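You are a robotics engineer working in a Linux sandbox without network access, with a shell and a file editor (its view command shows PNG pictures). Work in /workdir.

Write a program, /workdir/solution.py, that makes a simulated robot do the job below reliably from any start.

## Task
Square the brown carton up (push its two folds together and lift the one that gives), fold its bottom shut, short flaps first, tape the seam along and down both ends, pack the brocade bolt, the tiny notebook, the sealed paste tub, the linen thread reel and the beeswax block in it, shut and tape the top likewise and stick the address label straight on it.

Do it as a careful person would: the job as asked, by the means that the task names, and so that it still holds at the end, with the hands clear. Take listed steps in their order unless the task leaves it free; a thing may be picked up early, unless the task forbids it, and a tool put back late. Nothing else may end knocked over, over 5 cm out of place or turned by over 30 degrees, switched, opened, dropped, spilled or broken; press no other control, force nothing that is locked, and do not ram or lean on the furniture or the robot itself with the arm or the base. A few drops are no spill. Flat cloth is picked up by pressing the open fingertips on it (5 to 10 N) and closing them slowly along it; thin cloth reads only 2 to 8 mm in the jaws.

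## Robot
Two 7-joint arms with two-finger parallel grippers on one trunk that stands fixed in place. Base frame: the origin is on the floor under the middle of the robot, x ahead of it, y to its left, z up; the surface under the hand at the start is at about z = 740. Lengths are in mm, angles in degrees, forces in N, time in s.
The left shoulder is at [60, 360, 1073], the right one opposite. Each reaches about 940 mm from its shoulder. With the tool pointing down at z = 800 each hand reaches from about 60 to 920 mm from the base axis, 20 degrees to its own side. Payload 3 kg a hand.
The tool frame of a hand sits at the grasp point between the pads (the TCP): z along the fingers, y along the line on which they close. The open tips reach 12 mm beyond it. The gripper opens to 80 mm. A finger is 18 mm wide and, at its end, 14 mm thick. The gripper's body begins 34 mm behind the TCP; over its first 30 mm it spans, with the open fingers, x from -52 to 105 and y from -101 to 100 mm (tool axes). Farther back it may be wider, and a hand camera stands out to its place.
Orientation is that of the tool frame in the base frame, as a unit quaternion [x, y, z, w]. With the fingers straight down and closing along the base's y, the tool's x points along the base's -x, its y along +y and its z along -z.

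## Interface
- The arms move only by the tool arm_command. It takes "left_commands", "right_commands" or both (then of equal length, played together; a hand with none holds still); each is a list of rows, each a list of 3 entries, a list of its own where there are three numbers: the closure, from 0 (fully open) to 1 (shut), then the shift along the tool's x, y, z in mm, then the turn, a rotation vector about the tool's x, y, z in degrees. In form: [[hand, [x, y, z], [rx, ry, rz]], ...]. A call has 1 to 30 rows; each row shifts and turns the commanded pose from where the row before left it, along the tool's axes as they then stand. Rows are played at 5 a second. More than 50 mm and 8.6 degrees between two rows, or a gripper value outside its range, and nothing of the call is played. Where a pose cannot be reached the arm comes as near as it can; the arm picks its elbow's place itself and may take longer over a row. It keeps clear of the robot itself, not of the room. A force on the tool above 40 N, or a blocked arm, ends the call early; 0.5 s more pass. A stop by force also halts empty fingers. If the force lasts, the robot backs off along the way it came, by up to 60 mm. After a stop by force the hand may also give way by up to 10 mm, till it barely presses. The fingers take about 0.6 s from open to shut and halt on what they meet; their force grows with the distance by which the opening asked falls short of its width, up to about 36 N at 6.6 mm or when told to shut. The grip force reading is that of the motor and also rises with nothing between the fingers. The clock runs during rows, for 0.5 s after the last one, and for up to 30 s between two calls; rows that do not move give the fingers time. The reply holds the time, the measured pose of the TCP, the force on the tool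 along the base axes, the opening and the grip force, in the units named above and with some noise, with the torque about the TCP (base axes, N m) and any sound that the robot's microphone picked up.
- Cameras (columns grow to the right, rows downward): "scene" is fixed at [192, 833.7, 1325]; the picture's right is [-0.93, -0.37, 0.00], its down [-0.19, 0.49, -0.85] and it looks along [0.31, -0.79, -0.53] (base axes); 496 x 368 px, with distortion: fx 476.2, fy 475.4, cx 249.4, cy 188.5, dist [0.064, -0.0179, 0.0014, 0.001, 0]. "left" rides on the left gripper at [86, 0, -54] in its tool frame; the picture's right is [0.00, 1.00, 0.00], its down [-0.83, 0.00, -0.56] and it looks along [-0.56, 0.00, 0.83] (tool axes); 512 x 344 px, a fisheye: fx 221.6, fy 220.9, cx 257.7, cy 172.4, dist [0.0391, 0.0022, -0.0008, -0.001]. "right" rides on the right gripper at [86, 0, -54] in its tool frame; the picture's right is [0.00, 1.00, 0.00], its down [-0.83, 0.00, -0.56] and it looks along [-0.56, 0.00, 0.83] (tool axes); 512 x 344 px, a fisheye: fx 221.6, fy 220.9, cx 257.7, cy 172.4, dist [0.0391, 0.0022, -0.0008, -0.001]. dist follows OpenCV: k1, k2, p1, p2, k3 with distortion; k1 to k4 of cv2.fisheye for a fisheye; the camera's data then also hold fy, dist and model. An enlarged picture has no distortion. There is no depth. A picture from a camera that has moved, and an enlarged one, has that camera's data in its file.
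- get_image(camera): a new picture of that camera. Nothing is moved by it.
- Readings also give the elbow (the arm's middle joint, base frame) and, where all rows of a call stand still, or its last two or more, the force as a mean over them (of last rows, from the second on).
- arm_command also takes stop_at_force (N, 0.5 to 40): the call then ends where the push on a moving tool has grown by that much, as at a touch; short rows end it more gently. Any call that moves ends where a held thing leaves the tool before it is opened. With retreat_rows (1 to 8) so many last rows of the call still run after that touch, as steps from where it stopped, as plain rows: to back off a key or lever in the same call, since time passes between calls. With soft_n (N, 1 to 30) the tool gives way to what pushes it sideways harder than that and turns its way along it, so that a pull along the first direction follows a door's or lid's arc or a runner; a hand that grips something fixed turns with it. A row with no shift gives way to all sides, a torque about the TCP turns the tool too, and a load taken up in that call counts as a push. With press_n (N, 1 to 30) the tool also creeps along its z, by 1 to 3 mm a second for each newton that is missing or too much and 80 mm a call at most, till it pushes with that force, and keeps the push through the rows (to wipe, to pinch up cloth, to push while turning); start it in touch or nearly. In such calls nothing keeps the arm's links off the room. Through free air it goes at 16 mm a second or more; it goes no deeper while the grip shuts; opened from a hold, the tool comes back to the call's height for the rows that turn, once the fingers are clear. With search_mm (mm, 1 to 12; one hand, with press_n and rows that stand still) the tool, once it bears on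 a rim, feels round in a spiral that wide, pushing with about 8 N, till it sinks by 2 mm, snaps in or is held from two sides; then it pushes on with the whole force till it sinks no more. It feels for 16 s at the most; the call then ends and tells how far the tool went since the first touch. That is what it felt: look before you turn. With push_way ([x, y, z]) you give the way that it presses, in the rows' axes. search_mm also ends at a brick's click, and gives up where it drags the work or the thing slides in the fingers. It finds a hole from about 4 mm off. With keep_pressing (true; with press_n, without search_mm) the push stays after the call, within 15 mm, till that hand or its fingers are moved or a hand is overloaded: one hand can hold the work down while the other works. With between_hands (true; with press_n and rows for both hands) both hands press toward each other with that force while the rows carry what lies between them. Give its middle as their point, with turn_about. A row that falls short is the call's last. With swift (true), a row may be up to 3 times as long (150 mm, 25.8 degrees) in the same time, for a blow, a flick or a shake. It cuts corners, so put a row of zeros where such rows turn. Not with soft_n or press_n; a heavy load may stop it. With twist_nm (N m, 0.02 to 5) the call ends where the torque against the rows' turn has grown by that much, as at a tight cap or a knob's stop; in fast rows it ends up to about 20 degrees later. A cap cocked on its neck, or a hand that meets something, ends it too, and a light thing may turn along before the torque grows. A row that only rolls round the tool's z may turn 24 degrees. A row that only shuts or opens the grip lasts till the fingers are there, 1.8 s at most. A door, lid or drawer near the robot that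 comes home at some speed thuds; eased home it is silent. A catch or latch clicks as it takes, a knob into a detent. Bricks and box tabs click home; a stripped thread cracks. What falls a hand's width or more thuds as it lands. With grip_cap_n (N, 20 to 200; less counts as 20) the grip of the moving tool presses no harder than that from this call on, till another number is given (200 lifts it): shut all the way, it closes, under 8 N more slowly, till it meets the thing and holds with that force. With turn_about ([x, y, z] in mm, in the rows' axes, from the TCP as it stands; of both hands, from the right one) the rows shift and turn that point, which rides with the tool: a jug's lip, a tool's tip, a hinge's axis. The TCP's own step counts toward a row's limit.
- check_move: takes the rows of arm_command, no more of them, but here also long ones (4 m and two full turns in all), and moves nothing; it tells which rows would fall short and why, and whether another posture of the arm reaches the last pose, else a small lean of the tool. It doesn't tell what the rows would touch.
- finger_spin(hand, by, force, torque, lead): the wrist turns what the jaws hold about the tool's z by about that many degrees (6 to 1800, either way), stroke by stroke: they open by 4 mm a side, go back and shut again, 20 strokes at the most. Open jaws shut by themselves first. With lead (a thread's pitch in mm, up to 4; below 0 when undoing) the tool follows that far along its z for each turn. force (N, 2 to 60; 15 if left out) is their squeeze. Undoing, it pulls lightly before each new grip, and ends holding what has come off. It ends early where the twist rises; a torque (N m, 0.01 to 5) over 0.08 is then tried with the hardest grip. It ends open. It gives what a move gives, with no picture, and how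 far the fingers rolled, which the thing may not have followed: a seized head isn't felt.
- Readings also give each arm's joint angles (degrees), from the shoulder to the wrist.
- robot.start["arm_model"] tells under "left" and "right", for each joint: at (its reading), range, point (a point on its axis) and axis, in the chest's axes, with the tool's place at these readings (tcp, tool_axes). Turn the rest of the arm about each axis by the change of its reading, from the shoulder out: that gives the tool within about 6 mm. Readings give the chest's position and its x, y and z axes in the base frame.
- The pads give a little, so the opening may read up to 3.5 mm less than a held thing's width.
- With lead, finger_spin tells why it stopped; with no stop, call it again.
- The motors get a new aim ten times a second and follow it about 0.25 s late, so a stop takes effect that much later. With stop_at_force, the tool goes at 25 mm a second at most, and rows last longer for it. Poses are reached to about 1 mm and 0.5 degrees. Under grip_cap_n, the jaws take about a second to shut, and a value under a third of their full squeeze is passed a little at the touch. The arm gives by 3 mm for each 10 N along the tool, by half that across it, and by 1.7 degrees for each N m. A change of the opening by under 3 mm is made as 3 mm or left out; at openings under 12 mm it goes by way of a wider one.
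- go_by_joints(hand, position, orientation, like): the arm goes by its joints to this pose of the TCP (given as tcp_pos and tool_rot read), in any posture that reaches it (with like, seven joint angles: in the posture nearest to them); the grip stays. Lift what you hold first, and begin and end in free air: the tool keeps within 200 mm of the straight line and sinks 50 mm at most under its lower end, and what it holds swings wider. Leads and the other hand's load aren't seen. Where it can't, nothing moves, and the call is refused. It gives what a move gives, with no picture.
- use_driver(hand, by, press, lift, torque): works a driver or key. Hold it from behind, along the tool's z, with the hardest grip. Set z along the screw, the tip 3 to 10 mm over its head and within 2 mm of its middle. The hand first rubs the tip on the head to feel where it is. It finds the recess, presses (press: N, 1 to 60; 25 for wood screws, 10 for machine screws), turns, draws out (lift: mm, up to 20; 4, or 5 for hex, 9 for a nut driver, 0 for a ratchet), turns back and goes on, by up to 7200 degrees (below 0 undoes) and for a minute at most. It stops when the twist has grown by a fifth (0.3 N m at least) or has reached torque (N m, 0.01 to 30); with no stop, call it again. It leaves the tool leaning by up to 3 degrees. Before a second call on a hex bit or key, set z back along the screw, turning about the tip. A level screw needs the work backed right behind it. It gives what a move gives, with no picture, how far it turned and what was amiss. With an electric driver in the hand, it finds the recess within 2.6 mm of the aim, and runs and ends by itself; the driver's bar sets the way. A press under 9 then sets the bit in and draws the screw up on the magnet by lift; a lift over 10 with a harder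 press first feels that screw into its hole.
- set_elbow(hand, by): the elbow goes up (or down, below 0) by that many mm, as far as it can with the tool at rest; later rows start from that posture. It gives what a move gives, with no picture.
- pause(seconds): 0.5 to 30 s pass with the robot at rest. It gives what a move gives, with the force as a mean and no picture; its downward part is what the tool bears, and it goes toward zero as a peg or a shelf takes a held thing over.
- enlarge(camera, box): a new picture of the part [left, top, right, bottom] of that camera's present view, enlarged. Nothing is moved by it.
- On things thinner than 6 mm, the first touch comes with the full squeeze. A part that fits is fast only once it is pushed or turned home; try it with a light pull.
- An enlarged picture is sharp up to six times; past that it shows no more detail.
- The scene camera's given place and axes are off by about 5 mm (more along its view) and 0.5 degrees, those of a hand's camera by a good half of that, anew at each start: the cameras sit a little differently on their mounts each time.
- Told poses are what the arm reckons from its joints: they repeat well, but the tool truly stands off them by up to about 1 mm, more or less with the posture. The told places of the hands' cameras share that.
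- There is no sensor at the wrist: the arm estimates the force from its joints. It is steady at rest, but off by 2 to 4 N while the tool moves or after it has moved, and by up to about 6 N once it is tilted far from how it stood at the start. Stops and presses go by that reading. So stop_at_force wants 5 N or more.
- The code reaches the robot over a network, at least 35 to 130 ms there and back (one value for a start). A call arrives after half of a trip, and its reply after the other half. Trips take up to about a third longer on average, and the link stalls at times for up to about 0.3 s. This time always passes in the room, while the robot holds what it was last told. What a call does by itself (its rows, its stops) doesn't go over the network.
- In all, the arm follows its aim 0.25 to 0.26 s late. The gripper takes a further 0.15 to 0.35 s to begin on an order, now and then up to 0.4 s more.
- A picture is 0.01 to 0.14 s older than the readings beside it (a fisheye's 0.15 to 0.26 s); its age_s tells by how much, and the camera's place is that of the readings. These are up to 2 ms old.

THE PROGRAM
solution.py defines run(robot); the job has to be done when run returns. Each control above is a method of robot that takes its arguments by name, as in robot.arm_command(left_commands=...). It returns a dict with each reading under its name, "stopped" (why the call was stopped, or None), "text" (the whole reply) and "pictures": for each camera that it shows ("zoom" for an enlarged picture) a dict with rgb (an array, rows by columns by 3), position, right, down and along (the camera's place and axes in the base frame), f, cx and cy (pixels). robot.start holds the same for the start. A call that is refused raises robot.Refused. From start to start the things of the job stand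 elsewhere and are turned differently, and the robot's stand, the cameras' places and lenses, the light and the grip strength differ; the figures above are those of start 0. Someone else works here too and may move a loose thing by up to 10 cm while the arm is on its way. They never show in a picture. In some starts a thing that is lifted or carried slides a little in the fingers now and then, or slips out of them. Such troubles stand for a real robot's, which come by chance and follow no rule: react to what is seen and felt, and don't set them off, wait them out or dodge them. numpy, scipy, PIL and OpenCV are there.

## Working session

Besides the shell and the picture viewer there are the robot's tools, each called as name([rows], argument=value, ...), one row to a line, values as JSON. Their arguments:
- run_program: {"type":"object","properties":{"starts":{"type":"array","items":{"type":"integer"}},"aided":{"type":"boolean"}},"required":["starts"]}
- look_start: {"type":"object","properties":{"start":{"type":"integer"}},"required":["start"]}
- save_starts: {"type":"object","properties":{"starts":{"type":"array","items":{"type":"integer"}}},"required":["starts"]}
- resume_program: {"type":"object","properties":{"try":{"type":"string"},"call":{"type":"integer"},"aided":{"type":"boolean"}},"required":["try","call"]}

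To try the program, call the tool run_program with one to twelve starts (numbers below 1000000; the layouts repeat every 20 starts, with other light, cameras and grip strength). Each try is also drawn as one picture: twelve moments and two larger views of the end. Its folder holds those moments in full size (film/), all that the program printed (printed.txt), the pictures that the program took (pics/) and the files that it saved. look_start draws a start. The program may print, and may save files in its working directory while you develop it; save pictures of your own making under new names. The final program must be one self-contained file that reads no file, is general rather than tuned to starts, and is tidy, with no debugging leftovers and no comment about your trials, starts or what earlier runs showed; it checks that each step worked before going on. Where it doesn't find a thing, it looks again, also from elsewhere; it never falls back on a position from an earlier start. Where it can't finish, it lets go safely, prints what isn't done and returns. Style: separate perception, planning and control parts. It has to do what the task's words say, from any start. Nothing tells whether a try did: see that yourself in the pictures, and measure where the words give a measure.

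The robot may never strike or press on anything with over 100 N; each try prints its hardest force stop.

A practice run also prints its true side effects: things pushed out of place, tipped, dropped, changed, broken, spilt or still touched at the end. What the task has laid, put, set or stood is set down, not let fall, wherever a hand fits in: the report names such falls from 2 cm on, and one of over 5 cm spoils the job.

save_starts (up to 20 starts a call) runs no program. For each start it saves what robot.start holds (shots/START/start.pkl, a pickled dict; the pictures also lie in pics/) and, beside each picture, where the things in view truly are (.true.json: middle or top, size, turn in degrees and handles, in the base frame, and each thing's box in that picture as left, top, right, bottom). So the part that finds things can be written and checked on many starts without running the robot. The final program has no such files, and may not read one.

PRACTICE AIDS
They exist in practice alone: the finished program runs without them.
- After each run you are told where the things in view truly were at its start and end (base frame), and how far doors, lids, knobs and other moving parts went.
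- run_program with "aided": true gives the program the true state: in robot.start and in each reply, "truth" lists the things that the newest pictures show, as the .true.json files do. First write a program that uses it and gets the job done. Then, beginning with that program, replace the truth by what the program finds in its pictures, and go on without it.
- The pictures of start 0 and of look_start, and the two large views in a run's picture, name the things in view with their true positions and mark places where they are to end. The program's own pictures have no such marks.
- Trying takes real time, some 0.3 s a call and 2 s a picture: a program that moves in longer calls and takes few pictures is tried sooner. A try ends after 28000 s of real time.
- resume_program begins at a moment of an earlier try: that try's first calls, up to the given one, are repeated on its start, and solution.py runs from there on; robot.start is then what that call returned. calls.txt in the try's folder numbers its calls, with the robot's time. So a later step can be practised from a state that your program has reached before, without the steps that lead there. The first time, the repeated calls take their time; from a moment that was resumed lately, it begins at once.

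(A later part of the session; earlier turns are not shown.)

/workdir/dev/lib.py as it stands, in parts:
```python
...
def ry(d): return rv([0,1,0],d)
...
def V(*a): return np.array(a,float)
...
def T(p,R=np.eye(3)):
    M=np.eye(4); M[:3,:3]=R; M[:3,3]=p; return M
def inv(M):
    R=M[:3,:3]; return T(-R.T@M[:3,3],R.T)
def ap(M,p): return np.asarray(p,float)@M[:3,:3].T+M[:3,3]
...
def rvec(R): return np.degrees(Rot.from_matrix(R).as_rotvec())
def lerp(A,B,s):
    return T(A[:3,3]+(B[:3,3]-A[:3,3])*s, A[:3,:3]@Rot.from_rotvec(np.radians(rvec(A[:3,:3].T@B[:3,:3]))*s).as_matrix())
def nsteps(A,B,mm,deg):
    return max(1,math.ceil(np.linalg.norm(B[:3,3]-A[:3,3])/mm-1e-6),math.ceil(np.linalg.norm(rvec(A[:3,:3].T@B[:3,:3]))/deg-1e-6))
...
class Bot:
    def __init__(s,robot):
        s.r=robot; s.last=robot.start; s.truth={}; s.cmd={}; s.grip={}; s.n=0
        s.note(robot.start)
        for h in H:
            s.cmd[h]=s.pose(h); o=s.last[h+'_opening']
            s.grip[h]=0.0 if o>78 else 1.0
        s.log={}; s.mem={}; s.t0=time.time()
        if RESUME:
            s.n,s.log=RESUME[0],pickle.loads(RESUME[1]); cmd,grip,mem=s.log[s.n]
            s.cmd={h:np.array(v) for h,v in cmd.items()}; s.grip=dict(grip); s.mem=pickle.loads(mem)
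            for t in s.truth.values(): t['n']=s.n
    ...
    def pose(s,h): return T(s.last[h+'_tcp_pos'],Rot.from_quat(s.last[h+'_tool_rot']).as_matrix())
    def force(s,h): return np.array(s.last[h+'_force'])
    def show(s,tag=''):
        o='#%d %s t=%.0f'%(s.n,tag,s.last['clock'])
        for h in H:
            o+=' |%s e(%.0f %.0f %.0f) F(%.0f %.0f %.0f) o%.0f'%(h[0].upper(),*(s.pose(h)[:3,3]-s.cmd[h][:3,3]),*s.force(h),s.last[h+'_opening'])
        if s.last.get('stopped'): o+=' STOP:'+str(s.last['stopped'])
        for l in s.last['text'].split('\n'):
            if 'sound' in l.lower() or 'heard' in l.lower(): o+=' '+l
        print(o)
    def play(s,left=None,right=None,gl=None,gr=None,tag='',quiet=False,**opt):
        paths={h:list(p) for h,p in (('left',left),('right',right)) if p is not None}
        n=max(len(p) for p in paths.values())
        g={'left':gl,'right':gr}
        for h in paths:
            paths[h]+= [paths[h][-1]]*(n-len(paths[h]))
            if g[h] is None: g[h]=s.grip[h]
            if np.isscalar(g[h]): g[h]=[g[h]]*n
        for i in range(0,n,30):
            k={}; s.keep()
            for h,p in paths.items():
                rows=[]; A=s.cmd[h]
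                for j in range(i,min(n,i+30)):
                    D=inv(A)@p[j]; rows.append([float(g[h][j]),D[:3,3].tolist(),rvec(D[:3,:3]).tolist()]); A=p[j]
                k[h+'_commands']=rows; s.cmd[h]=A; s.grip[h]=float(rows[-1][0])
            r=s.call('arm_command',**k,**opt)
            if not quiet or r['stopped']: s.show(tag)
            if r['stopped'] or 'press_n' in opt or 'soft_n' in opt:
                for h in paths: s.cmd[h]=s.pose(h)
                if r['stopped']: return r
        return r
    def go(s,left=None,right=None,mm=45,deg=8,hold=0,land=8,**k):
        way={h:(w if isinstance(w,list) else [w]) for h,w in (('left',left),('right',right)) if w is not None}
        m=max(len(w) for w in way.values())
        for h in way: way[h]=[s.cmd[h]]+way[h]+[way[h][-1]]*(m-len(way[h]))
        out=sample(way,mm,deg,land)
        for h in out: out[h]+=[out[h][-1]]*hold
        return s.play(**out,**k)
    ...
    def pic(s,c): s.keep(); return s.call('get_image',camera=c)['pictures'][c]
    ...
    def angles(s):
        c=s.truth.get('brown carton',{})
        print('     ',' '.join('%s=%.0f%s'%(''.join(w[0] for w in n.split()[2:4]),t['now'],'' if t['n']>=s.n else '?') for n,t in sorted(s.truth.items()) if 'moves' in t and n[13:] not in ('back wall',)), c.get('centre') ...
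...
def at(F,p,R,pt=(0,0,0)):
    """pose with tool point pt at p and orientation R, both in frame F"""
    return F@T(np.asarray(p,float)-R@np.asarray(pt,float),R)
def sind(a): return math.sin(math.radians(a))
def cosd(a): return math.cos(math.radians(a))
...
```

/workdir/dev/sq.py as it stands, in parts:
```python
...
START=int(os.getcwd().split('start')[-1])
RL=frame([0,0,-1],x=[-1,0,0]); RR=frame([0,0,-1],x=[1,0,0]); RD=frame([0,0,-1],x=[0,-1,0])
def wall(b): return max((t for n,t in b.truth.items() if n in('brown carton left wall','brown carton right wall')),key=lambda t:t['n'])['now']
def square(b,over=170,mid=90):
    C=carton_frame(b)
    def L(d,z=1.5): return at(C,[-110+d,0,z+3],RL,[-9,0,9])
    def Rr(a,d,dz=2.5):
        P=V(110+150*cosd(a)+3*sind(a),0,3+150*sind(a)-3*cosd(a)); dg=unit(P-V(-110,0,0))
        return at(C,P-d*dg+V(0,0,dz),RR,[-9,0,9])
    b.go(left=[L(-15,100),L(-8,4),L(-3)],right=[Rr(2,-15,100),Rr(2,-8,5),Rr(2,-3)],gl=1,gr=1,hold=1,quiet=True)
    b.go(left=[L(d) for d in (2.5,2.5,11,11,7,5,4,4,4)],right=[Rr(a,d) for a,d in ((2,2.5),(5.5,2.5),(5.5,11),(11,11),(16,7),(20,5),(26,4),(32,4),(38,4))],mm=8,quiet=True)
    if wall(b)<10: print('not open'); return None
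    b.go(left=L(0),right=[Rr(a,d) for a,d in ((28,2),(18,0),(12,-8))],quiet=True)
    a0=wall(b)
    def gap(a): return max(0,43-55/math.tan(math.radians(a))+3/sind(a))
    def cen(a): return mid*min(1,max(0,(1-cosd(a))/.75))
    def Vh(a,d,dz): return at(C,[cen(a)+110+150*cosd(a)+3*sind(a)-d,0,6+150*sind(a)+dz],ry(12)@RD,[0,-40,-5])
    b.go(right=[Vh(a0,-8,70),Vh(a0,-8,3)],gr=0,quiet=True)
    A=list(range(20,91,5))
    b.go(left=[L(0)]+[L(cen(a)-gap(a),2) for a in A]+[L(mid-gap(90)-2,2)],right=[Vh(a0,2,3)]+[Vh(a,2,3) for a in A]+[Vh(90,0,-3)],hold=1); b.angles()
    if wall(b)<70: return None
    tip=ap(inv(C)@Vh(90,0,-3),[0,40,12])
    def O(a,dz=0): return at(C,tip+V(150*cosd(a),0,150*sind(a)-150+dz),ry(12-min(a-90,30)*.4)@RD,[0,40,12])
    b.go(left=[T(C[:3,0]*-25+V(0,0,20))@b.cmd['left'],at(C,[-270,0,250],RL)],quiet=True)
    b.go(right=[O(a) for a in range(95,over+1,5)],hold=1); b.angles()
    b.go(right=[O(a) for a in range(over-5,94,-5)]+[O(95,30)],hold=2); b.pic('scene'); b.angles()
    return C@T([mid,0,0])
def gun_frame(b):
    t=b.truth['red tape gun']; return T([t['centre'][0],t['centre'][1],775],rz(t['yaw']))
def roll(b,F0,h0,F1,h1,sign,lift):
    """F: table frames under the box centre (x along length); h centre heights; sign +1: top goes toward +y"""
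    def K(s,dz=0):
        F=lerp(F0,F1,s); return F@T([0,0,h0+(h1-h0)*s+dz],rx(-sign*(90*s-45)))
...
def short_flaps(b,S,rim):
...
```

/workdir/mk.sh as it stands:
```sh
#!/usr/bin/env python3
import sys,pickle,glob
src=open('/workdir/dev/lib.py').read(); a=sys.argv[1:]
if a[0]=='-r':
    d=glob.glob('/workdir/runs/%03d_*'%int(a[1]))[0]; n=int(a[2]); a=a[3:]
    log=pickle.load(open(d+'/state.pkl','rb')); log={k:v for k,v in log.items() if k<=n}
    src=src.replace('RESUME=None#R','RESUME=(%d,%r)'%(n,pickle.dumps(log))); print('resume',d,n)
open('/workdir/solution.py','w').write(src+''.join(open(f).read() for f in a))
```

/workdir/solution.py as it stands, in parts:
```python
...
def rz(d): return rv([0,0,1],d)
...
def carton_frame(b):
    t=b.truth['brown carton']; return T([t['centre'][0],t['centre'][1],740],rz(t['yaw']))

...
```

View /workdir/start0/pics/000_scene.png

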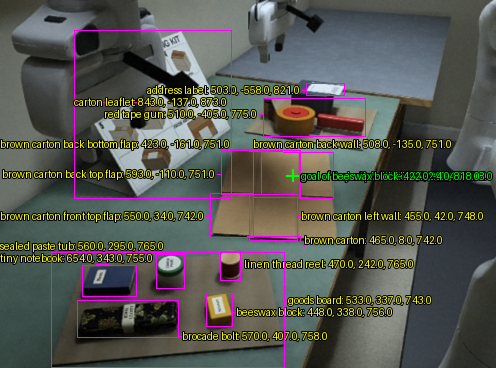

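```bash
cd /workdir; ls runs; python3 -c "
import pickle,json
s=pickle.load(open('shots/0/start.pkl','rb'))
print(s.keys())
import pprint; pprint.pprint(s['arm_model'],width=200)
print(s['text'][:3000])
t=json.load(open('shots/0/pics/000_scene.true.json'))
for x in (t if isinstance(t,list) else t.get('things')): print(x)
"
```

```text
002_start8
003_start0
004_start8
005_start8
006_start8
007_start8
008_start8
009_start13
009_start3
009_start8
010_start3
010_start8
011_start0
011_start8
012_start0
012_start8
013_start17
013_start8
014_start8
015_start28
015_start8
016_start28
016_start8
dict_keys(['stopped', 'text', 'clock', 'left_tcp_pos', 'left_tool_rot', 'left_force', 'left_torque', 'left_opening', 'left_grasp_force', 'left_joint angles', 'left_elbow', 'right_tcp_pos', 'right_tool_rot', 'right_force', 'right_torque', 'right_opening', 'right_grasp_force', 'right_joint angles', 'right_elbow', 'chest position', 'chest axes', 'pictures', 'arm_model'])
{'left': {'at': [-7.67, -12.77, 1.18, 130.44, 0.29, 62.37, -6.68],
          'axis': [[0.0, 0.0, -1.0], [-0.1335, 0.991, 0.0], [0.2191, 0.0295, -0.9753], [-0.1135, 0.9935, 0.0046], [-0.8796, -0.1026, 0.4645], [-0.1159, 0.9933, 0.0001], [0.0007, 0.0, 1.0]],
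          'point': [[60.0, 360.0, 0.0], [60.0, 360.0, 0.0], [-9.2, 350.7, 308.2], [70.7, 359.7, 326.4], [446.6, 403.2, 221.1], [446.6, 403.2, 221.1], [533.9, 413.3, 114.1]],
          'range': [[-164.0, 164.0], [-99.0, 99.0], [-164.0, 164.0], [6.0, 174.0], [-164.0, 164.0], [-33.0, 179.0], [-209.0, 119.0]],
          'slides': [False, False, False, False, False, False, False],
          'tcp': [533.9, 413.3, 14.1],
          'tool_axes': [[-1.0, 0.0005, 0.0007], [0.0005, 1.0, 0.0], [-0.0007, 0.0, -1.0]]},
 'right': {'at': [16.41, -2.27, 4.41, 127.53, 0.19, 54.74, 20.66],
           'axis': [[0.0, 0.0, 1.0], [-0.2825, 0.9593, 0.0], [-0.038, -0.0112, 0.9992], [-0.3555, 0.9347, -0.003], [0.7637, 0.2886, -0.5774], [-0.3537, 0.9354, -0.0004], [-0.0001, -0.0005, -1.0]],
           'point': [[60.0, -360.0, 0.0], [60.0, -360.0, 0.0], [48.0, -363.5, 315.8], [125.0, -334.2, 319.0], [462.8, -206.3, 164.6], [462.8, -206.3, 164.6], [545.1, -175.2, 57.6]],
           'range': [[-164.0, 164.0], [-99.0, 99.0], [-164.0, 164.0], [6.0, 174.0], [-164.0, 164.0], [-33.0, 179.0], [-209.0, 119.0]],
           'slides': [False, False, False, False, False, False, False],
           'tcp': [545.1, -175.3, -42.4],
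           'tool_axes': [[-1.0, -0.0009, 0.0001], [-0.0009, 1.0, -0.0005], [-0.0001, -0.0005, -1.0]]}}
clock: 0.0
left_tcp_pos: [534.0, 413.0, 1087.2]
left_tool_rot: [0.001, 1.0, 0.0, 0.0]
left_force: [0.0, 0.0, 0.0]
left_torque: [0.0, 0.0, 0.0]
left_opening: 79.9
left_grasp_force: 0.2
left_joint angles: [-7.7, -12.8, 1.2, 130.4, 0.3, 62.4, -6.7]
left_elbow: [70.9, 359.8, 1399.0]
right_tcp_pos: [544.9, -175.7, 1030.5]
right_tool_rot: [0.0, 1.0, 0.0, 0.0]
right_force: [0.0, 0.0, 0.0]
right_torque: [0.0, 0.0, 0.0]
right_opening: 79.9
right_grasp_force: 0.0
right_joint angles: [16.4, -2.3, 4.4, 127.5, 0.2, 54.7, 20.7]
right_elbow: [124.9, -333.8, 1392.0]
chest position: [-0.1, 0.0, 1073.0]
chest axes: [[1.0, -0.0004, 0.0], [0.0004, 1.0, 0.0], [0.0, 0.0, 1.0]]
{'name': 'brown carton', 'centre': [465.0, 8.0, 742.0], 'size': [220.0, 101.0, 4.0], 'yaw': -73.0, 'tilt': 0, 'foot_top_z': [740.0, 743.0], 'box': [247, 236, 300, 241]}
{'name': 'brocade bolt', 'centre': [570.0, 407.0, 758.0], 'size': [46.0, 150.0, 24.0], 'yaw': -61.0, 'tilt': 0, 'foot_top_z': [746.0, 770.0], 'box': [77, 300, 178, 337]}
{'name': 'brown carton inside', 'top': [422.0, -4.0, 818.0], 'size': [208.0, 138.0], 'yaw': -73.0}
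{'name': 'tiny notebook', 'centre': [654.0, 343.0, 755.0], 'size': [54.0, 78.0, 18.0], 'yaw': -67.0, 'tilt': 0, 'foot_top_z': [746.0, 764.0], 'box': [82, 265, 136, 296]}
{'name': 'sealed paste tub', 'centre': [560.0, 295.0, 765.0], 'size': [48.0, 48.0, 38.0], 'yaw': -63.0, 'tilt': 0, 'foot_top_z': [746.0, 784.0], 'box': [156, 254, 184, 288]}
{'name': 'linen thread reel', 'centre': [470.0, 242.0, 765.0], 'size': [36.0, 36.0, 38.0], 'yaw': -63.0, 'tilt': 0, 'foot_top_z': [746.0, 784.0], 'box': [220, 251, 240, 280]}
{'name': 'beeswax block', 'centre': [448.0, 338.0, 756.0], 'size': [50.0, 34.0, 20.0], 'yaw': -55.0, 'tilt': 0, 'foot_top_z': [746.0, 766.0], 'box': [206, 293, 232, 326]}
{'name': 'address label', 'centre': [503.0, -558.0, 821.0], 'size': [76.0, 100.0, 0.0], 'yaw': -89.0, 'tilt': 0, 'foot_top_z': [820.0, 822.0], 'box': [306, 83, 344, 95]}
{'name': 'brown carton back wall', 'centre': [508.0, -135.0, 751.0], 'moves': 'turns', 'axis': [-0.96, -0.29, 0.0], 'pivot': [540.0, -240.0, 749.0], 'now': 178.0, 'shut_open': [90.0, 0.0], 'box': [253, 150, 300, 197]}
{'name': 'brown carton back top flap', 'centre': [593.0, -110.0, 751.0], 'handles': [[622.0, -101.0, 751.0]], 'moves': 'turns', 'axis': [-0.29, 0.96, 0.0], 'pivot': [556.0, -121.0, 751.0], 'now': 0.0, 'shut_open': [90.0, 0.0], 'box': [221, 150, 261, 194]}
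{'name': 'brown carton back bottom flap', 'centre': [423.0, -161.0, 751.0], 'handles': [[405.0, -204.0, 751.0]], 'moves': 'turns', 'axis': [0.29, -0.96, 0.0], 'pivot': [459.0, -150.0, 751.0], 'now': 0.0, 'shut_open': [90.0, 0.0], 'box': [299, 152, 333, 198]}
{'name': 'red tape gun', 'centre': [510.0, -405.0, 775.0], 'size': [307.0, 125.0, 58.0], 'yaw': 1.0, 'tilt': 0, 'foot_top_z': [746.0, 804.0], 'handles': [[417.0, -425.0, 775.0]], 'box': [263, 98, 365, 136]}
{'name': 'goods board', 'centre': [533.0, 337.0, 743.0], 'size': [220.0, 340.0, 6.0], 'yaw': -63.0, 'tilt': 0, 'foot_top_z': [740.0, 746.0], 'box': [51, 252, 284, 367]}
{'name': 'brown carton front top flap', 'centre': [550.0, 34.0, 742.0], 'handles': [[578.0, 43.0, 742.0]], 'moves': 'turns', 'axis': [0.29, -0.96, 0.0], 'pivot': [513.0, 23.0, 742.0], 'now': 0.0, 'shut_open': [90.0, 0.0], 'box': [210, 193, 253, 237]}
{'name': 'carton leaflet', 'centre': [843.0, -137.0, 873.0], 'size': [420.0, 193.0, 265.0], 'yaw': -96.0, 'tilt': 0, 'foot_top_z': [740.0, 1005.0], 'box': [74, 30, 231, 198]}
{'name': 'brown carton left wall', 'centre': [455.0, 42.0, 748.0], 'moves': 'turns', 'axis': [-0.96, -0.29, 0.0], 'pivot': [476.0, -30.0, 749.0], 'now': 2.0, 'shut_open': [90.0, 0.0], 'box': [249, 194, 297, 240]}
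```

```bash
cd /workdir; ls runs/016_start8 runs/016_start8/pics runs/016_start8/film; ls runs/002_start8/pics runs/003_start0/pics; cat runs/016_start8/printed.txt; cat tools/mont.py; cat tools/geo.py
```

```text
runs/016_start8:
calls.txt
film
film.png
pics
printed.txt
solution.py
state.pkl

runs/016_start8/film:
00_0s.png
01_0s.png
02_14s.png
03_22s.png
04_31s.png
05_31s.png
06_44s.png
07_44s.png
08_48s.png
09_50s.png
10_56s.png
11_56s.png

runs/016_start8/pics:
000_left.json
000_left.png
000_right.json
000_right.png
000_scene.json
000_scene.png
001_scene.json
001_scene.png
014_scene.json
014_scene.png
020_scene.json
020_scene.png
023_scene.json
023_scene.png
026_scene.json
026_scene.png
032_scene.json
032_scene.png
runs/002_start8/pics:
000_left.json
000_left.png
000_right.json
000_right.png
000_scene.json
000_scene.png
001_zoom.json
001_zoom.png
002_zoom.json
002_zoom.png
003_zoom.json
003_zoom.png
004_zoom.json
004_zoom.png
005_zoom.json
005_zoom.png
006_zoom.json
006_zoom.png
007_zoom.json
007_zoom.png
008_zoom.json
008_zoom.png

runs/003_start0/pics:
000_left.json
000_left.png
000_right.json
000_right.png
000_scene.json
000_scene.png
002_right.json
002_right.png
003_zoom.json
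003_zoom.png
004_right.json
004_right.png
005_zoom.json
005_zoom.png
006_right.json
006_right.png
007_zoom.json
007_zoom.png
010_right.json
010_right.png
011_zoom.json
011_zoom.png
012_right.json
012_right.png
013_zoom.json
013_zoom.png
015_right.json
015_right.png
016_zoom.json
016_zoom.png
017_right.json
017_right.png
018_zoom.json
018_zoom.png
021_right.json
021_right.png
022_zoom.json
022_zoom.png
024_right.json
024_right.png
025_zoom.json
025_zoom.png
#6  t=19 |L e(3 7 7) F(-1 20 18) o0 |R e(2 -5 2) F(1 -11 5) o80
      bb=0 bt=0 fb=0? ft=0 lb=0 lt=0 lw=79 rb=-0 [566.0, 38.0, 742.0] -86.0 0
#8  t=26 |L e(-0 -0 -1) F(0 -2 0) o0 |R e(-0 -0 -1) F(-0 2 1) o80
      bb=0 bt=0 fb=0 ft=0 lb=-0 lt=-0 lw=8 rb=-0? [551.0, 141.0, 742.0] -84.0 0
#9  t=30 |L e(-0 -0 -1) F(0 -1 1) o0 |R e(-0 -0 -1) F(1 2 -2) o80
      bb=0 bt=0 fb=0 ft=0 lb=-0? lt=-0? lw=8? rb=-0 [551.0, 141.0, 742.0] -84.0 0
#11  t=38 |L e(-0 0 -1) F(3 2 1) o0 |R e(1 -1 -1) F(0 -0 -0) o0
#12  t=40 |L e(-0 0 -0) F(2 2 -0) o0 |R e(-0 -1 -1) F(3 -0 -1) o0
#13  t=44 |L e(5 -1 -6) F(2 1 -1) o0 |R e(-20 -16 -10) F(-1 -1 -1) o0
      bb=0 bt=0 fb=0 ft=0 lb=-0 lt=-0 lw=8 rb=-0? [551.0, 141.0, 742.0] -84.0 0
#15  t=45 |L e(8 0 55) F(2 1 0) o0 |R e(-19 -15 63) F(-2 -0 0) o0
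      bb=0 bt=0 fb=0? ft=0 lb=-0 lt=-0 lw=8 rb=-0 [551.0, 141.0, 742.0] -84.0 0
#18  t=49 |L e(6 29 114) F(2 2 0) o80 |R e(-25 -13 127) F(-1 0 -0) o80
#19  t=50 |L e(-39 63 171) F(2 2 -0) o80 |R e(14 -54 180) F(1 1 0) o80
      bb=0 bt=0 fb=0? ft=0 lb=-0 lt=-0 lw=8 rb=-0 [551.0, 141.0, 742.0] -84.0 0
#21  t=51 |L e(-37 53 207) F(0 2 -0) o80 |R e(12 -52 221) F(2 -1 2) o80
      bb=0 bt=0 fb=0 ft=0 lb=-0 lt=-0? lw=8 rb=-0 [551.0, 141.0, 742.0] -84.0 0
#22  t=53 |L e(-36 53 207) F(0 2 -0) o44 |R e(13 -52 221) F(2 -1 0) o44
      bb=0 bt=0 fb=0 ft=0 lb=-0 lt=-0? lw=8 rb=-0 [551.0, 141.0, 742.0] -84.0 0
#24  t=56 |L e(-47 84 79) F(2 1 -1) o80 |R e(23 -59 81) F(1 -1 0) o80
      bb=0 bt=0 fb=0? ft=0 lb=-0 lt=-0 lw=8 rb=-0 [551.0, 141.0, 742.0] -84.0 0
real 96 s, began at 2097
import sys
from PIL import Image, ImageDraw
def mont(files,out,cols=3,scale=1.0):
    ims=[Image.open(f).convert('RGB') for f in files]
    if scale!=1: ims=[im.resize((int(im.width*scale),int(im.height*scale)),Image.LANCZOS) for im in ims]
    w=max(i.width for i in ims);h=max(i.height for i in ims)
    cols=min(cols,len(ims));rows=(len(ims)+cols-1)//cols
    M=Image.new('RGB',(w*cols,h*rows))
    for i,im in enumerate(ims):
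        d=ImageDraw.Draw(im); t=files[i].split('/')[-1][:-4]; d.rectangle([0,0,6*len(t)+4,12],fill='black'); d.text((2,0),t,fill='yellow')
        M.paste(im,((i%cols)*w,(i//cols)*h))
    M.save(out)
if __name__=='__main__':
    a=sys.argv[1:]
    mont(a[2:],'/tmp/m.png',int(a[0]),float(a[1]))
import sys,json; sys.path.insert(0,'/workdir/dev')
from lib import *
def cam(f):
    f=f.replace('.png','').replace('.json','')
    c=json.load(open(f+'.json'))
    for k in ('position','right','down','along','dist'):
        if k in c: c[k]=np.array(c[k],float)
    c['rgb']=cv2.imread(f+'.png')[:,:,::-1].copy(); return c
def ray(c,uv):
    uv=np.asarray(uv,float); a=(uv[...,0]-c['cx'])/c['f']; b=(uv[...,1]-c['cy'])/c.get('fy',c['f']); k=c.get('dist')
    if c.get('model')=='fisheye':
        td=np.hypot(a,b)+1e-12; th=td.copy()
        for _ in range(8): th=td/(1+k[0]*th**2+k[1]*th**4+k[2]*th**6+k[3]*th**8)
        x,y,z=a/td*np.sin(th),b/td*np.sin(th),np.cos(th)
    else:
        x,y=a,b
        if k is not None:
            for _ in range(8):
                r2=x*x+y*y; g=1+k[0]*r2+k[1]*r2**2+k[4]*r2**3
                x,y=(a-2*k[2]*x*y-k[3]*(r2+2*x*x))/g,(b-k[2]*(r2+2*y*y)-2*k[3]*x*y)/g
        z=np.ones_like(x)
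    d=x[...,None]*c['right']+y[...,None]*c['down']+z[...,None]*c['along']
    return d/np.linalg.norm(d,axis=-1,keepdims=True)
def onz(c,uv,z):
    d=ray(c,uv); return c['position']+d*((z-c['position'][2])/d[...,2])[...,None]
def tri(*obs):
    A=np.zeros((3,3));B=np.zeros(3)
    for c,uv in obs:
        d=ray(c,uv); M=np.eye(3)-np.outer(d,d); A+=M;B+=M@c['position']
    p=np.linalg.solve(A,B); return p,[round(float(np.linalg.norm(project(c,p)-uv)),1) for c,uv in obs]
def ortho(c,M,x0,x1,y0,y1,s=4,grid=10):
    """plane z=0 of frame M; columns x, rows -y"""
    xs=x0+(np.arange(int((x1-x0)*s))+.5)/s; ys=y1-(np.arange(int((y1-y0)*s))+.5)/s
    X,Y=np.meshgrid(xs,ys); P=ap(M,np.stack([X,Y,0*X],-1)); uv=project(c,P).astype(np.float32)
    im=cv2.remap(c['rgb'],uv[...,0],uv[...,1],cv2.INTER_CUBIC)
    if grid:
        o=im.copy()
        for x in range(int(np.ceil(x0/grid))*grid,int(x1),grid):
            cv2.line(o,(int((x-x0)*s),0),(int((x-x0)*s),im.shape[0]),(0,255,255),1)
        for y in range(int(np.ceil(y0/grid))*grid,int(y1),grid):
            cv2.line(o,(0,int((y1-y)*s)),(im.shape[1],int((y1-y)*s)),(0,255,255),1)
        im=cv2.addWeighted(im,.75,o,.25,0)
        for x in range(int(np.ceil(x0/grid/2))*grid*2,int(x1),grid*2): cv2.putText(im,str(x),(int((x-x0)*s),10),0,.35,(255,255,0))
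        for y in range(int(np.ceil(y0/grid/2))*grid*2,int(y1),grid*2): cv2.putText(im,str(y),(0,int((y1-y)*s)),0,.35,(255,255,0))
    return im
def save(im,f='/tmp/m.png'): cv2.imwrite(f,im[:,:,::-1])
```

```bash
cd /workdir; python3 tools/mont.py 3 1 runs/002_start8/pics/00[1-6]_zoom.png
```

```text
(no output)
```

View /tmp/m.png

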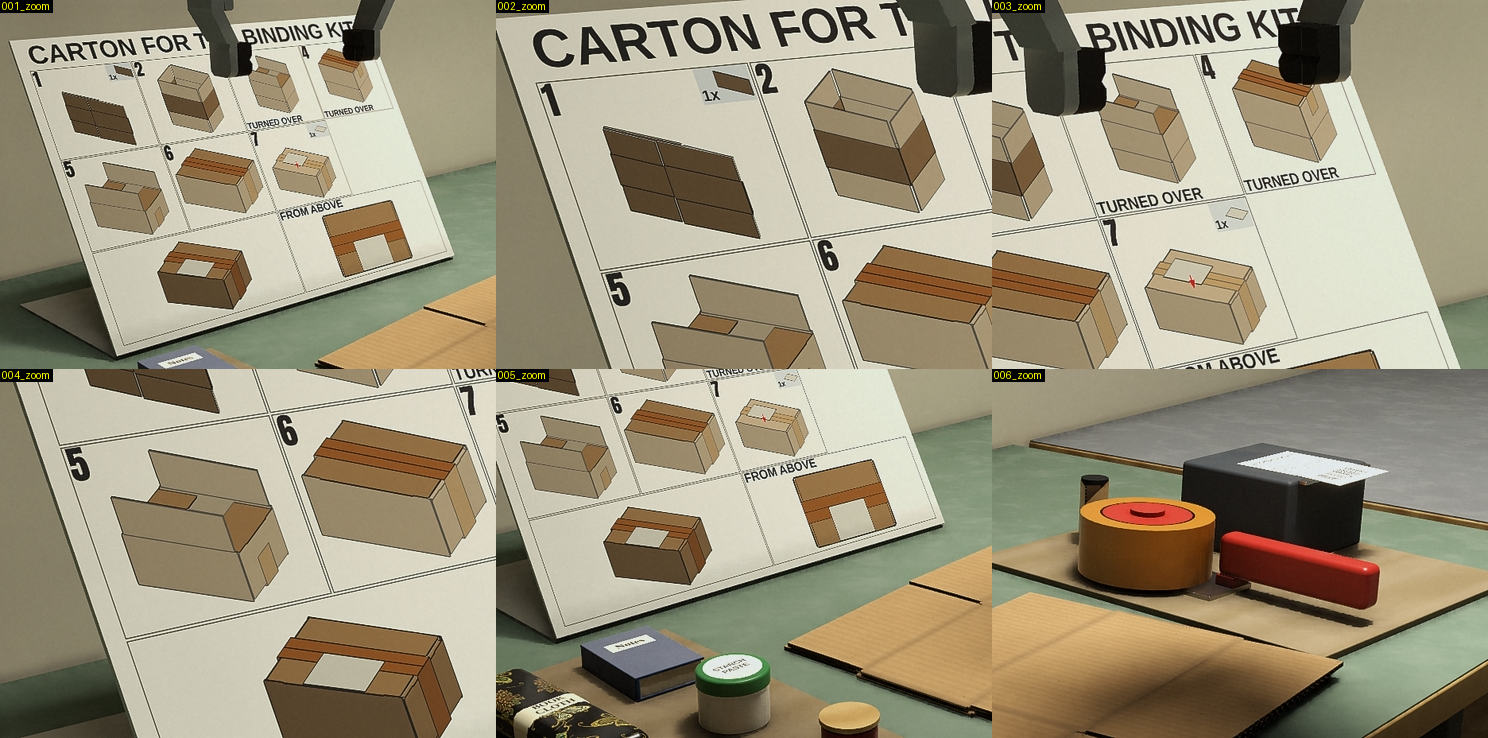

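```bash
cd /workdir; cat runs/016_start8/calls.txt | cut -c1-200 | head -40; python3 - <<'E'
import pickle
s=pickle.load(open('shots/0/start.pkl','rb'))
for k,v in s['pictures']['left'].items(): print(k, getattr(v,'shape',v))
E
git --version; ls dev
```

```text
1 0.1 s get_image
2 4.7 s arm_command
3 8.9 s arm_command
4 10.5 s arm_command
5 14.4 s arm_command
6 18.9 s arm_command
7 21.7 s arm_command
8 25.9 s arm_command
9 30.5 s arm_command
10 30.6 s get_image
11 38.1 s arm_command
12 39.5 s arm_command
13 43.9 s arm_command
14 44.0 s get_image
15 44.8 s arm_command
16 47.9 s arm_command
17 47.9 s get_image
18 49.4 s arm_command
19 50.2 s arm_command
20 50.3 s get_image
21 51.1 s arm_command
22 52.7 s arm_command
23 54.3 s arm_command
24 55.9 s arm_command
25 56.0 s get_image
position (3,)
right (3,)
down (3,)
along (3,)
f 221.6
cx 257.7
cy 172.4
fy 220.9
dist (4,)
model fisheye
age_s 0.197
rgb (344, 512, 3)
e1.py
e10.py
e11.py
e12.py
e2.py
e3.py
e4.py
e5.py
e6.py
e7.py
e8.py
e9.py
lib.py
sq.pybash: git: command not found
```

```bash
cd /workdir; cat > dev/kin.py <<'E'

class Arm:
    def __init__(s,start,h):
        m=start['arm_model'][h]; C=T(start['chest position'],np.array(start['chest axes']).T)
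        s.q0=np.array(m['at']); s.lo,s.hi=np.array(m['range']).T
        s.p=ap(C,m['point']); s.a=np.array(m['axis'])@C[:3,:3].T; s.a/=np.linalg.norm(s.a,axis=1)[:,None]
        R=Rot.from_matrix(np.array(m['tool_axes']).T).as_matrix()
        s.T0=C@T(m['tcp'],R)
        s.K=np.array([[[0,-a[2],a[1]],[a[2],0,-a[0]],[-a[1],a[0],0]] for a in s.a]); s.K2=s.K@s.K
    def fk(s,q):
        d=np.radians(q-s.q0); Rs=np.eye(3)+np.sin(d)[:,None,None]*s.K+(1-np.cos(d))[:,None,None]*s.K2
        R=np.eye(3); t=np.zeros(3); P=np.zeros((7,3)); A=np.zeros((7,3))
        for i in range(7):
            P[i]=R@s.p[i]+t; A[i]=R@s.a[i]; t=t+R@(s.p[i]-Rs[i]@s.p[i]); R=R@Rs[i]
        return T(t,R)@s.T0,P,A
    def ik(s,G,q,it=25,pull=.05):
        q=np.array(q,float); mid=(s.lo+s.hi)/2; half=(s.hi-s.lo)/2
        for k in range(it):
            M,P,A=s.fk(q)
            e=np.concatenate([(G[:3,3]-M[:3,3])/300,Rot.from_matrix(G[:3,:3]@M[:3,:3].T).as_rotvec()])
            if k>3 and np.abs(e).max()<1e-3: break
            J=np.vstack([np.cross(A,M[:3,3]-P).T/300,A.T])
            x=(q-mid)/half; w=1/(1+ (np.abs(x)/.9)**12*3)
            Jw=J*w; Ji=(Jw.T@np.linalg.inv(Jw@Jw.T+1e-4*np.eye(6)))*w[:,None]
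            n=-pull*x**5*(k<3)*3; dq=Ji@(e-J@n)+n
            q=np.clip(q+np.degrees(dq/max(1,np.abs(dq).max()/.25)),s.lo,s.hi)
        M,P,A=s.fk(q)
        return q,np.linalg.norm(G[:3,3]-M[:3,3])+5*np.linalg.norm(rvec(G[:3,:3]@M[:3,:3].T))
    def follow(s,q,way):
        """worst error and least margin to the joint limits along poses"""
        A=s.fk(np.array(q,float))[0]; err=0; mar=(999,0)
        for B in way:
            n=nsteps(A,B,50,10)
            for i in range(1,n+1):
                q,e=s.ik(lerp(A,B,i/n),q); err=max(err,e); m=np.minimum(q-s.lo,s.hi-q); mar=min(mar,(m.min(),int(m.argmin())+1))
            A=B
        return q,err,mar
E
python3 - <<'E'
import re
s=open('dev/lib.py').read()
s=s.replace("""        for l in s.last['text'].split('\\n'):
            if 'sound' in l.lower() or 'heard' in l.lower(): o+=' '+l
        print(o)""","""        print(o+s.odd())
    def odd(s):
        o=[l for l in s.last['text'].split('\\n') if l.strip() and l.split(':')[0] not in s.last or l.lower().startswith(('sound','heard'))]
        o=[l for l in o if not l.startswith(('truth','pictures','Picture'))]
        return (' >> '+' / '.join(o)[:330]) if o else ''""")
s=s.replace("""            if not quiet or r['stopped']: s.show(tag)
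""","""            off=[h for h in paths if np.linalg.norm(s.pose(h)[:3,3]-s.cmd[h][:3,3])>5+.5*np.linalg.norm(s.force(h)) and not opt]
            if not quiet or r['stopped'] or off or s.odd(): s.show(tag)
            for h in off: print('   short',h,np.round(r[h+'_joint angles'])); s.cmd[h]=s.pose(h)
            if off and s.strict: raise RuntimeError('short')
""")
s=s.replace("s.log={}; s.mem={};","s.strict=True; s.log={}; s.mem={};")
open('dev/lib.py','w').write(s)
s=open('dev/sq.py').read()
i=s.index("    def cen(a)"); j=s.index("def gun_frame")
s=s[:i]+'''    def Vh(a,d,dz,c=0): return at(C,[c+110+150*cosd(a)+3*sind(a)-d,0,6+150*sind(a)+dz],ry(12)@RD,[0,-40,-5])
    b.go(right=[Vh(a0,-8,70),Vh(a0,-8,3)],gr=0,quiet=True)
    A=list(range(20,91,5))
    b.go(left=[L(0)]+[L(0,2) for a in A],right=[Vh(a0,2,3)]+[Vh(a,2+gap(a),3) for a in A],hold=1); b.angles()
    if wall(b)<70: return None
    g=gap(90)
    b.go(left=[L(mid-g-3,2.5)],right=[Vh(90,2,3,mid)],mm=25,hold=1); b.angles()
    b.go(left=[L(mid-g-3,2.5)],right=[Vh(90,0,-3,mid)],hold=1); b.angles()
    tip=ap(inv(C)@Vh(90,0,-3,mid),[0,40,12])
    def O(a,dz=0): return at(C,tip+V(150*cosd(a),0,150*sind(a)-150+dz),ry(12-min(a-90,30)*.4)@RD,[0,40,12])
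    b.go(left=[T(C[:3,0]*-25+V(0,0,20))@b.cmd['left'],at(C,[-270,0,250],RL)],quiet=True)
    for a0,a1 in ((95,130),(135,155),(160,over)):
        b.go(right=[O(a) for a in range(a0,a1+1,5)],hold=1); b.pic('scene'); b.angles()
    b.go(right=[O(a) for a in range(over-5,94,-5)]+[O(95,30)],hold=2); b.pic('scene'); b.angles()
    return C@T([mid,0,0])
'''+s[j:]
open('dev/sq.py','w').write(s)
E
cat runs/015_start8/printed.txt; grep -n "Vh" runs/015_start8/solution.py
```

```text
#3  t=9 |L e(-1 5 -1) F(-1 11 0) o0 |R e(1 -4 2) F(2 -10 5) o0
      bb=-0 bt=-0 fb=0 lb=-0 lt=-0 lw=37 rb=-0 [558.0, 103.0, 742.0] -85.0 0
#6  t=19 |L e(0 2 1) F(-1 6 4) o0 |R e(0 -2 0) F(1 -5 1) o80
      bb=-0 bt=-0 fb=0? ft=0? lb=-0 lt=-0 lw=92 rb=-0 [562.0, 57.0, 742.0] -85.0 0
#7  t=20 |L e(0 2 1) F(-0 5 4) o0 |R e(0 -1 4) F(-2 -4 6) o80
      bb=-0 bt=-0 fb=0? ft=0? lb=-0 lt=-0 lw=92 rb=-0 [562.0, 57.0, 742.0] -85.0 0
#8  t=22 |L e(-0 0 -0) F(0 -1 -0) o0 |R e(0 -0 4) F(-0 -1 5) o80
      bb=-0 bt=-0 fb=0? ft=0? lb=-0 lt=-0? lw=92 rb=-0 rt=-0 rw=92 [562.0, 57.0, 742.0] -85.0 0
#11 30 t=28 |L e(2 -0 7) F(1 1 17) o0 |R e(0 -0 4) F(-0 -1 5) o80
      bb=28 bt=-0 fb=0? ft=0? lb=-0 lt=-0? lw=92 rb=-0 rt=-0 rw=92 [563.0, 57.0, 742.0] -85.0 0
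      bb=11 bt=-0 fb=0? ft=0? lb=-0 lt=-0? lw=92 rb=-0 rt=-0 rw=92 [563.0, 57.0, 742.0] -85.0 0
#13 60 t=32 |L e(-1 0 1) F(-3 1 7) o0 |R e(1 -0 4) F(1 -1 6) o80
      bb=46 bt=-0 fb=0? ft=0? lb=-0 lt=-0? lw=90 rb=-0 rt=-0 rw=90 [572.0, 63.0, 742.0] -90.0 0
      bb=21 bt=-0 fb=0? ft=0? lb=-0 lt=-0? lw=90 rb=-0 rt=-0 rw=90 [572.0, 63.0, 742.0] -90.0 0
#15 90 t=36 |L e(-1 1 1) F(-6 2 4) o0 |R e(2 -1 4) F(2 -3 5) o80
      bb=52 bt=-0 fb=0? ft=0? lb=-0 lt=-0? lw=90 rb=-0 rt=-0 rw=90 [583.0, 62.0, 742.0] -95.0 0
      bb=25 bt=-0 fb=0? ft=0? lb=-0 lt=-0? lw=90 rb=-0 rt=-0 rw=90 [582.0, 63.0, 742.0] -95.0 0
#17 120 t=44 |L e(-1 1 1) F(-3 1 -0) o0 |R e(2 -1 4) F(3 -1 7) o80
      bb=44 bt=-0 fb=0 ft=0? lb=-0 lt=-0? lw=90? rb=-0 rt=-0 rw=88 [603.0, 66.0, 742.0] -103.0 0
      bb=25 bt=-0 fb=0 ft=0? lb=-0 lt=-0? lw=90? rb=-0 rt=-0 rw=88 [603.0, 66.0, 742.0] -103.0 0
#19  t=51 |L e(0 -0 0) F(-0 -1 0) o0 |R e(1 -0 4) F(1 0 7) o80
      bb=25 bt=-0 fb=0 ft=0? lb=-0 lt=-0? lw=90? rb=-0 rt=-0 rw=88 [603.0, 66.0, 742.0] -103.0 0
real 118 s, began at 1589
172:    def Vh(a,d,dz): return at(C,[uh(a)+220+150*cosd(a)+3*sind(a)-d,0,6+150*sind(a)+dz],ry(12)@RD,[0,-40,-5])
173:    b.go(right=[Vh(a0,-8,70),Vh(a0,-8,3)],gr=0,quiet=True)
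174:    b.go(right=[Vh(a0,2,3)]+[Vh(a,3,3) for a in range(20,end+1,5)],hold=1); b.angles()
175:    b.go(right=Vh(end,0,-3),hold=1); b.angles()
```

```bash
cd /workdir; grep -n "def uh" runs/015_start8/solution.py; sed -i 's/\[Vh(a,2+gap(a),3) for a in A\]/[Vh(a,3,3,gap(a)) for a in A]/; s/b.go(left=\[L(0)\]+\[L(0,2) for a in A\],right=/b.go(right=/; s/L(mid-g-3,2.5)\],right=\[Vh(90,2,3,mid)\]/L(mid-g,2.5)],right=[Vh(90,1,4,mid)]/; s/L(mid-g-3,2.5)\],right=\[Vh(90,0,-3,mid)\]/L(mid-g,2.5)],right=[Vh(90,0,-3,mid)]/; s/over=170,mid=90/over=170,mid=133/' dev/sq.py
cat > dev/e12.py <<'E'
def main(b):
    b.pic('scene')
    F=square(b,over=170 if START<20 else 175)
    if F is None or wall(b)<75: return
    F=carton_frame(b)
    S=T([F[0,3]-20,F[1,3]+60,740],rz(-90)); b.mem['S']=S
    roll(b,F,78,S,125.5,1,80)
    short_flaps(b,S,176)
E
./mk.sh dev/sq.py dev/e12.py; sed -n 5,36p dev/sq.py
```

```text
169:    def uh(a): return max(-110,-119+52-55/math.tan(math.radians(a))+3/sind(a))
def square(b,over=170,mid=133):
    C=carton_frame(b)
    def L(d,z=1.5): return at(C,[-110+d,0,z+3],RL,[-9,0,9])
    def Rr(a,d,dz=2.5):
        P=V(110+150*cosd(a)+3*sind(a),0,3+150*sind(a)-3*cosd(a)); dg=unit(P-V(-110,0,0))
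        return at(C,P-d*dg+V(0,0,dz),RR,[-9,0,9])
    b.go(left=[L(-15,100),L(-8,4),L(-3)],right=[Rr(2,-15,100),Rr(2,-8,5),Rr(2,-3)],gl=1,gr=1,hold=1,quiet=True)
    b.go(left=[L(d) for d in (2.5,2.5,11,11,7,5,4,4,4)],right=[Rr(a,d) for a,d in ((2,2.5),(5.5,2.5),(5.5,11),(11,11),(16,7),(20,5),(26,4),(32,4),(38,4))],mm=8,quiet=True)
    if wall(b)<10: print('not open'); return None
    b.go(left=L(0),right=[Rr(a,d) for a,d in ((28,2),(18,0),(12,-8))],quiet=True)
    a0=wall(b)
    def gap(a): return max(0,43-55/math.tan(math.radians(a))+3/sind(a))
    def Vh(a,d,dz,c=0): return at(C,[c+110+150*cosd(a)+3*sind(a)-d,0,6+150*sind(a)+dz],ry(12)@RD,[0,-40,-5])
    b.go(right=[Vh(a0,-8,70),Vh(a0,-8,3)],gr=0,quiet=True)
    A=list(range(20,91,5))
    b.go(right=[Vh(a0,2,3)]+[Vh(a,3,3,gap(a)) for a in A],hold=1); b.angles()
    if wall(b)<70: return None
    g=gap(90)
    b.go(left=[L(mid-g,2.5)],right=[Vh(90,1,4,mid)],mm=25,hold=1); b.angles()
    b.go(left=[L(mid-g,2.5)],right=[Vh(90,0,-3,mid)],hold=1); b.angles()
    tip=ap(inv(C)@Vh(90,0,-3,mid),[0,40,12])
    def O(a,dz=0): return at(C,tip+V(150*cosd(a),0,150*sind(a)-150+dz),ry(12-min(a-90,30)*.4)@RD,[0,40,12])
    b.go(left=[T(C[:3,0]*-25+V(0,0,20))@b.cmd['left'],at(C,[-270,0,250],RL)],quiet=True)
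    for a0,a1 in ((95,130),(135,155),(160,over)):
        b.go(right=[O(a) for a in range(a0,a1+1,5)],hold=1); b.pic('scene'); b.angles()
    b.go(right=[O(a) for a in range(over-5,94,-5)]+[O(95,30)],hold=2); b.pic('scene'); b.angles()
    return C@T([mid,0,0])
def gun_frame(b):
    t=b.truth['red tape gun']; return T([t['centre'][0],t['centre'][1],775],rz(t['yaw']))
def roll(b,F0,h0,F1,h1,sign,lift):
    """F: table frames under the box centre (x along length); h centre heights; sign +1: top goes toward +y"""
    def K(s,dz=0):
```

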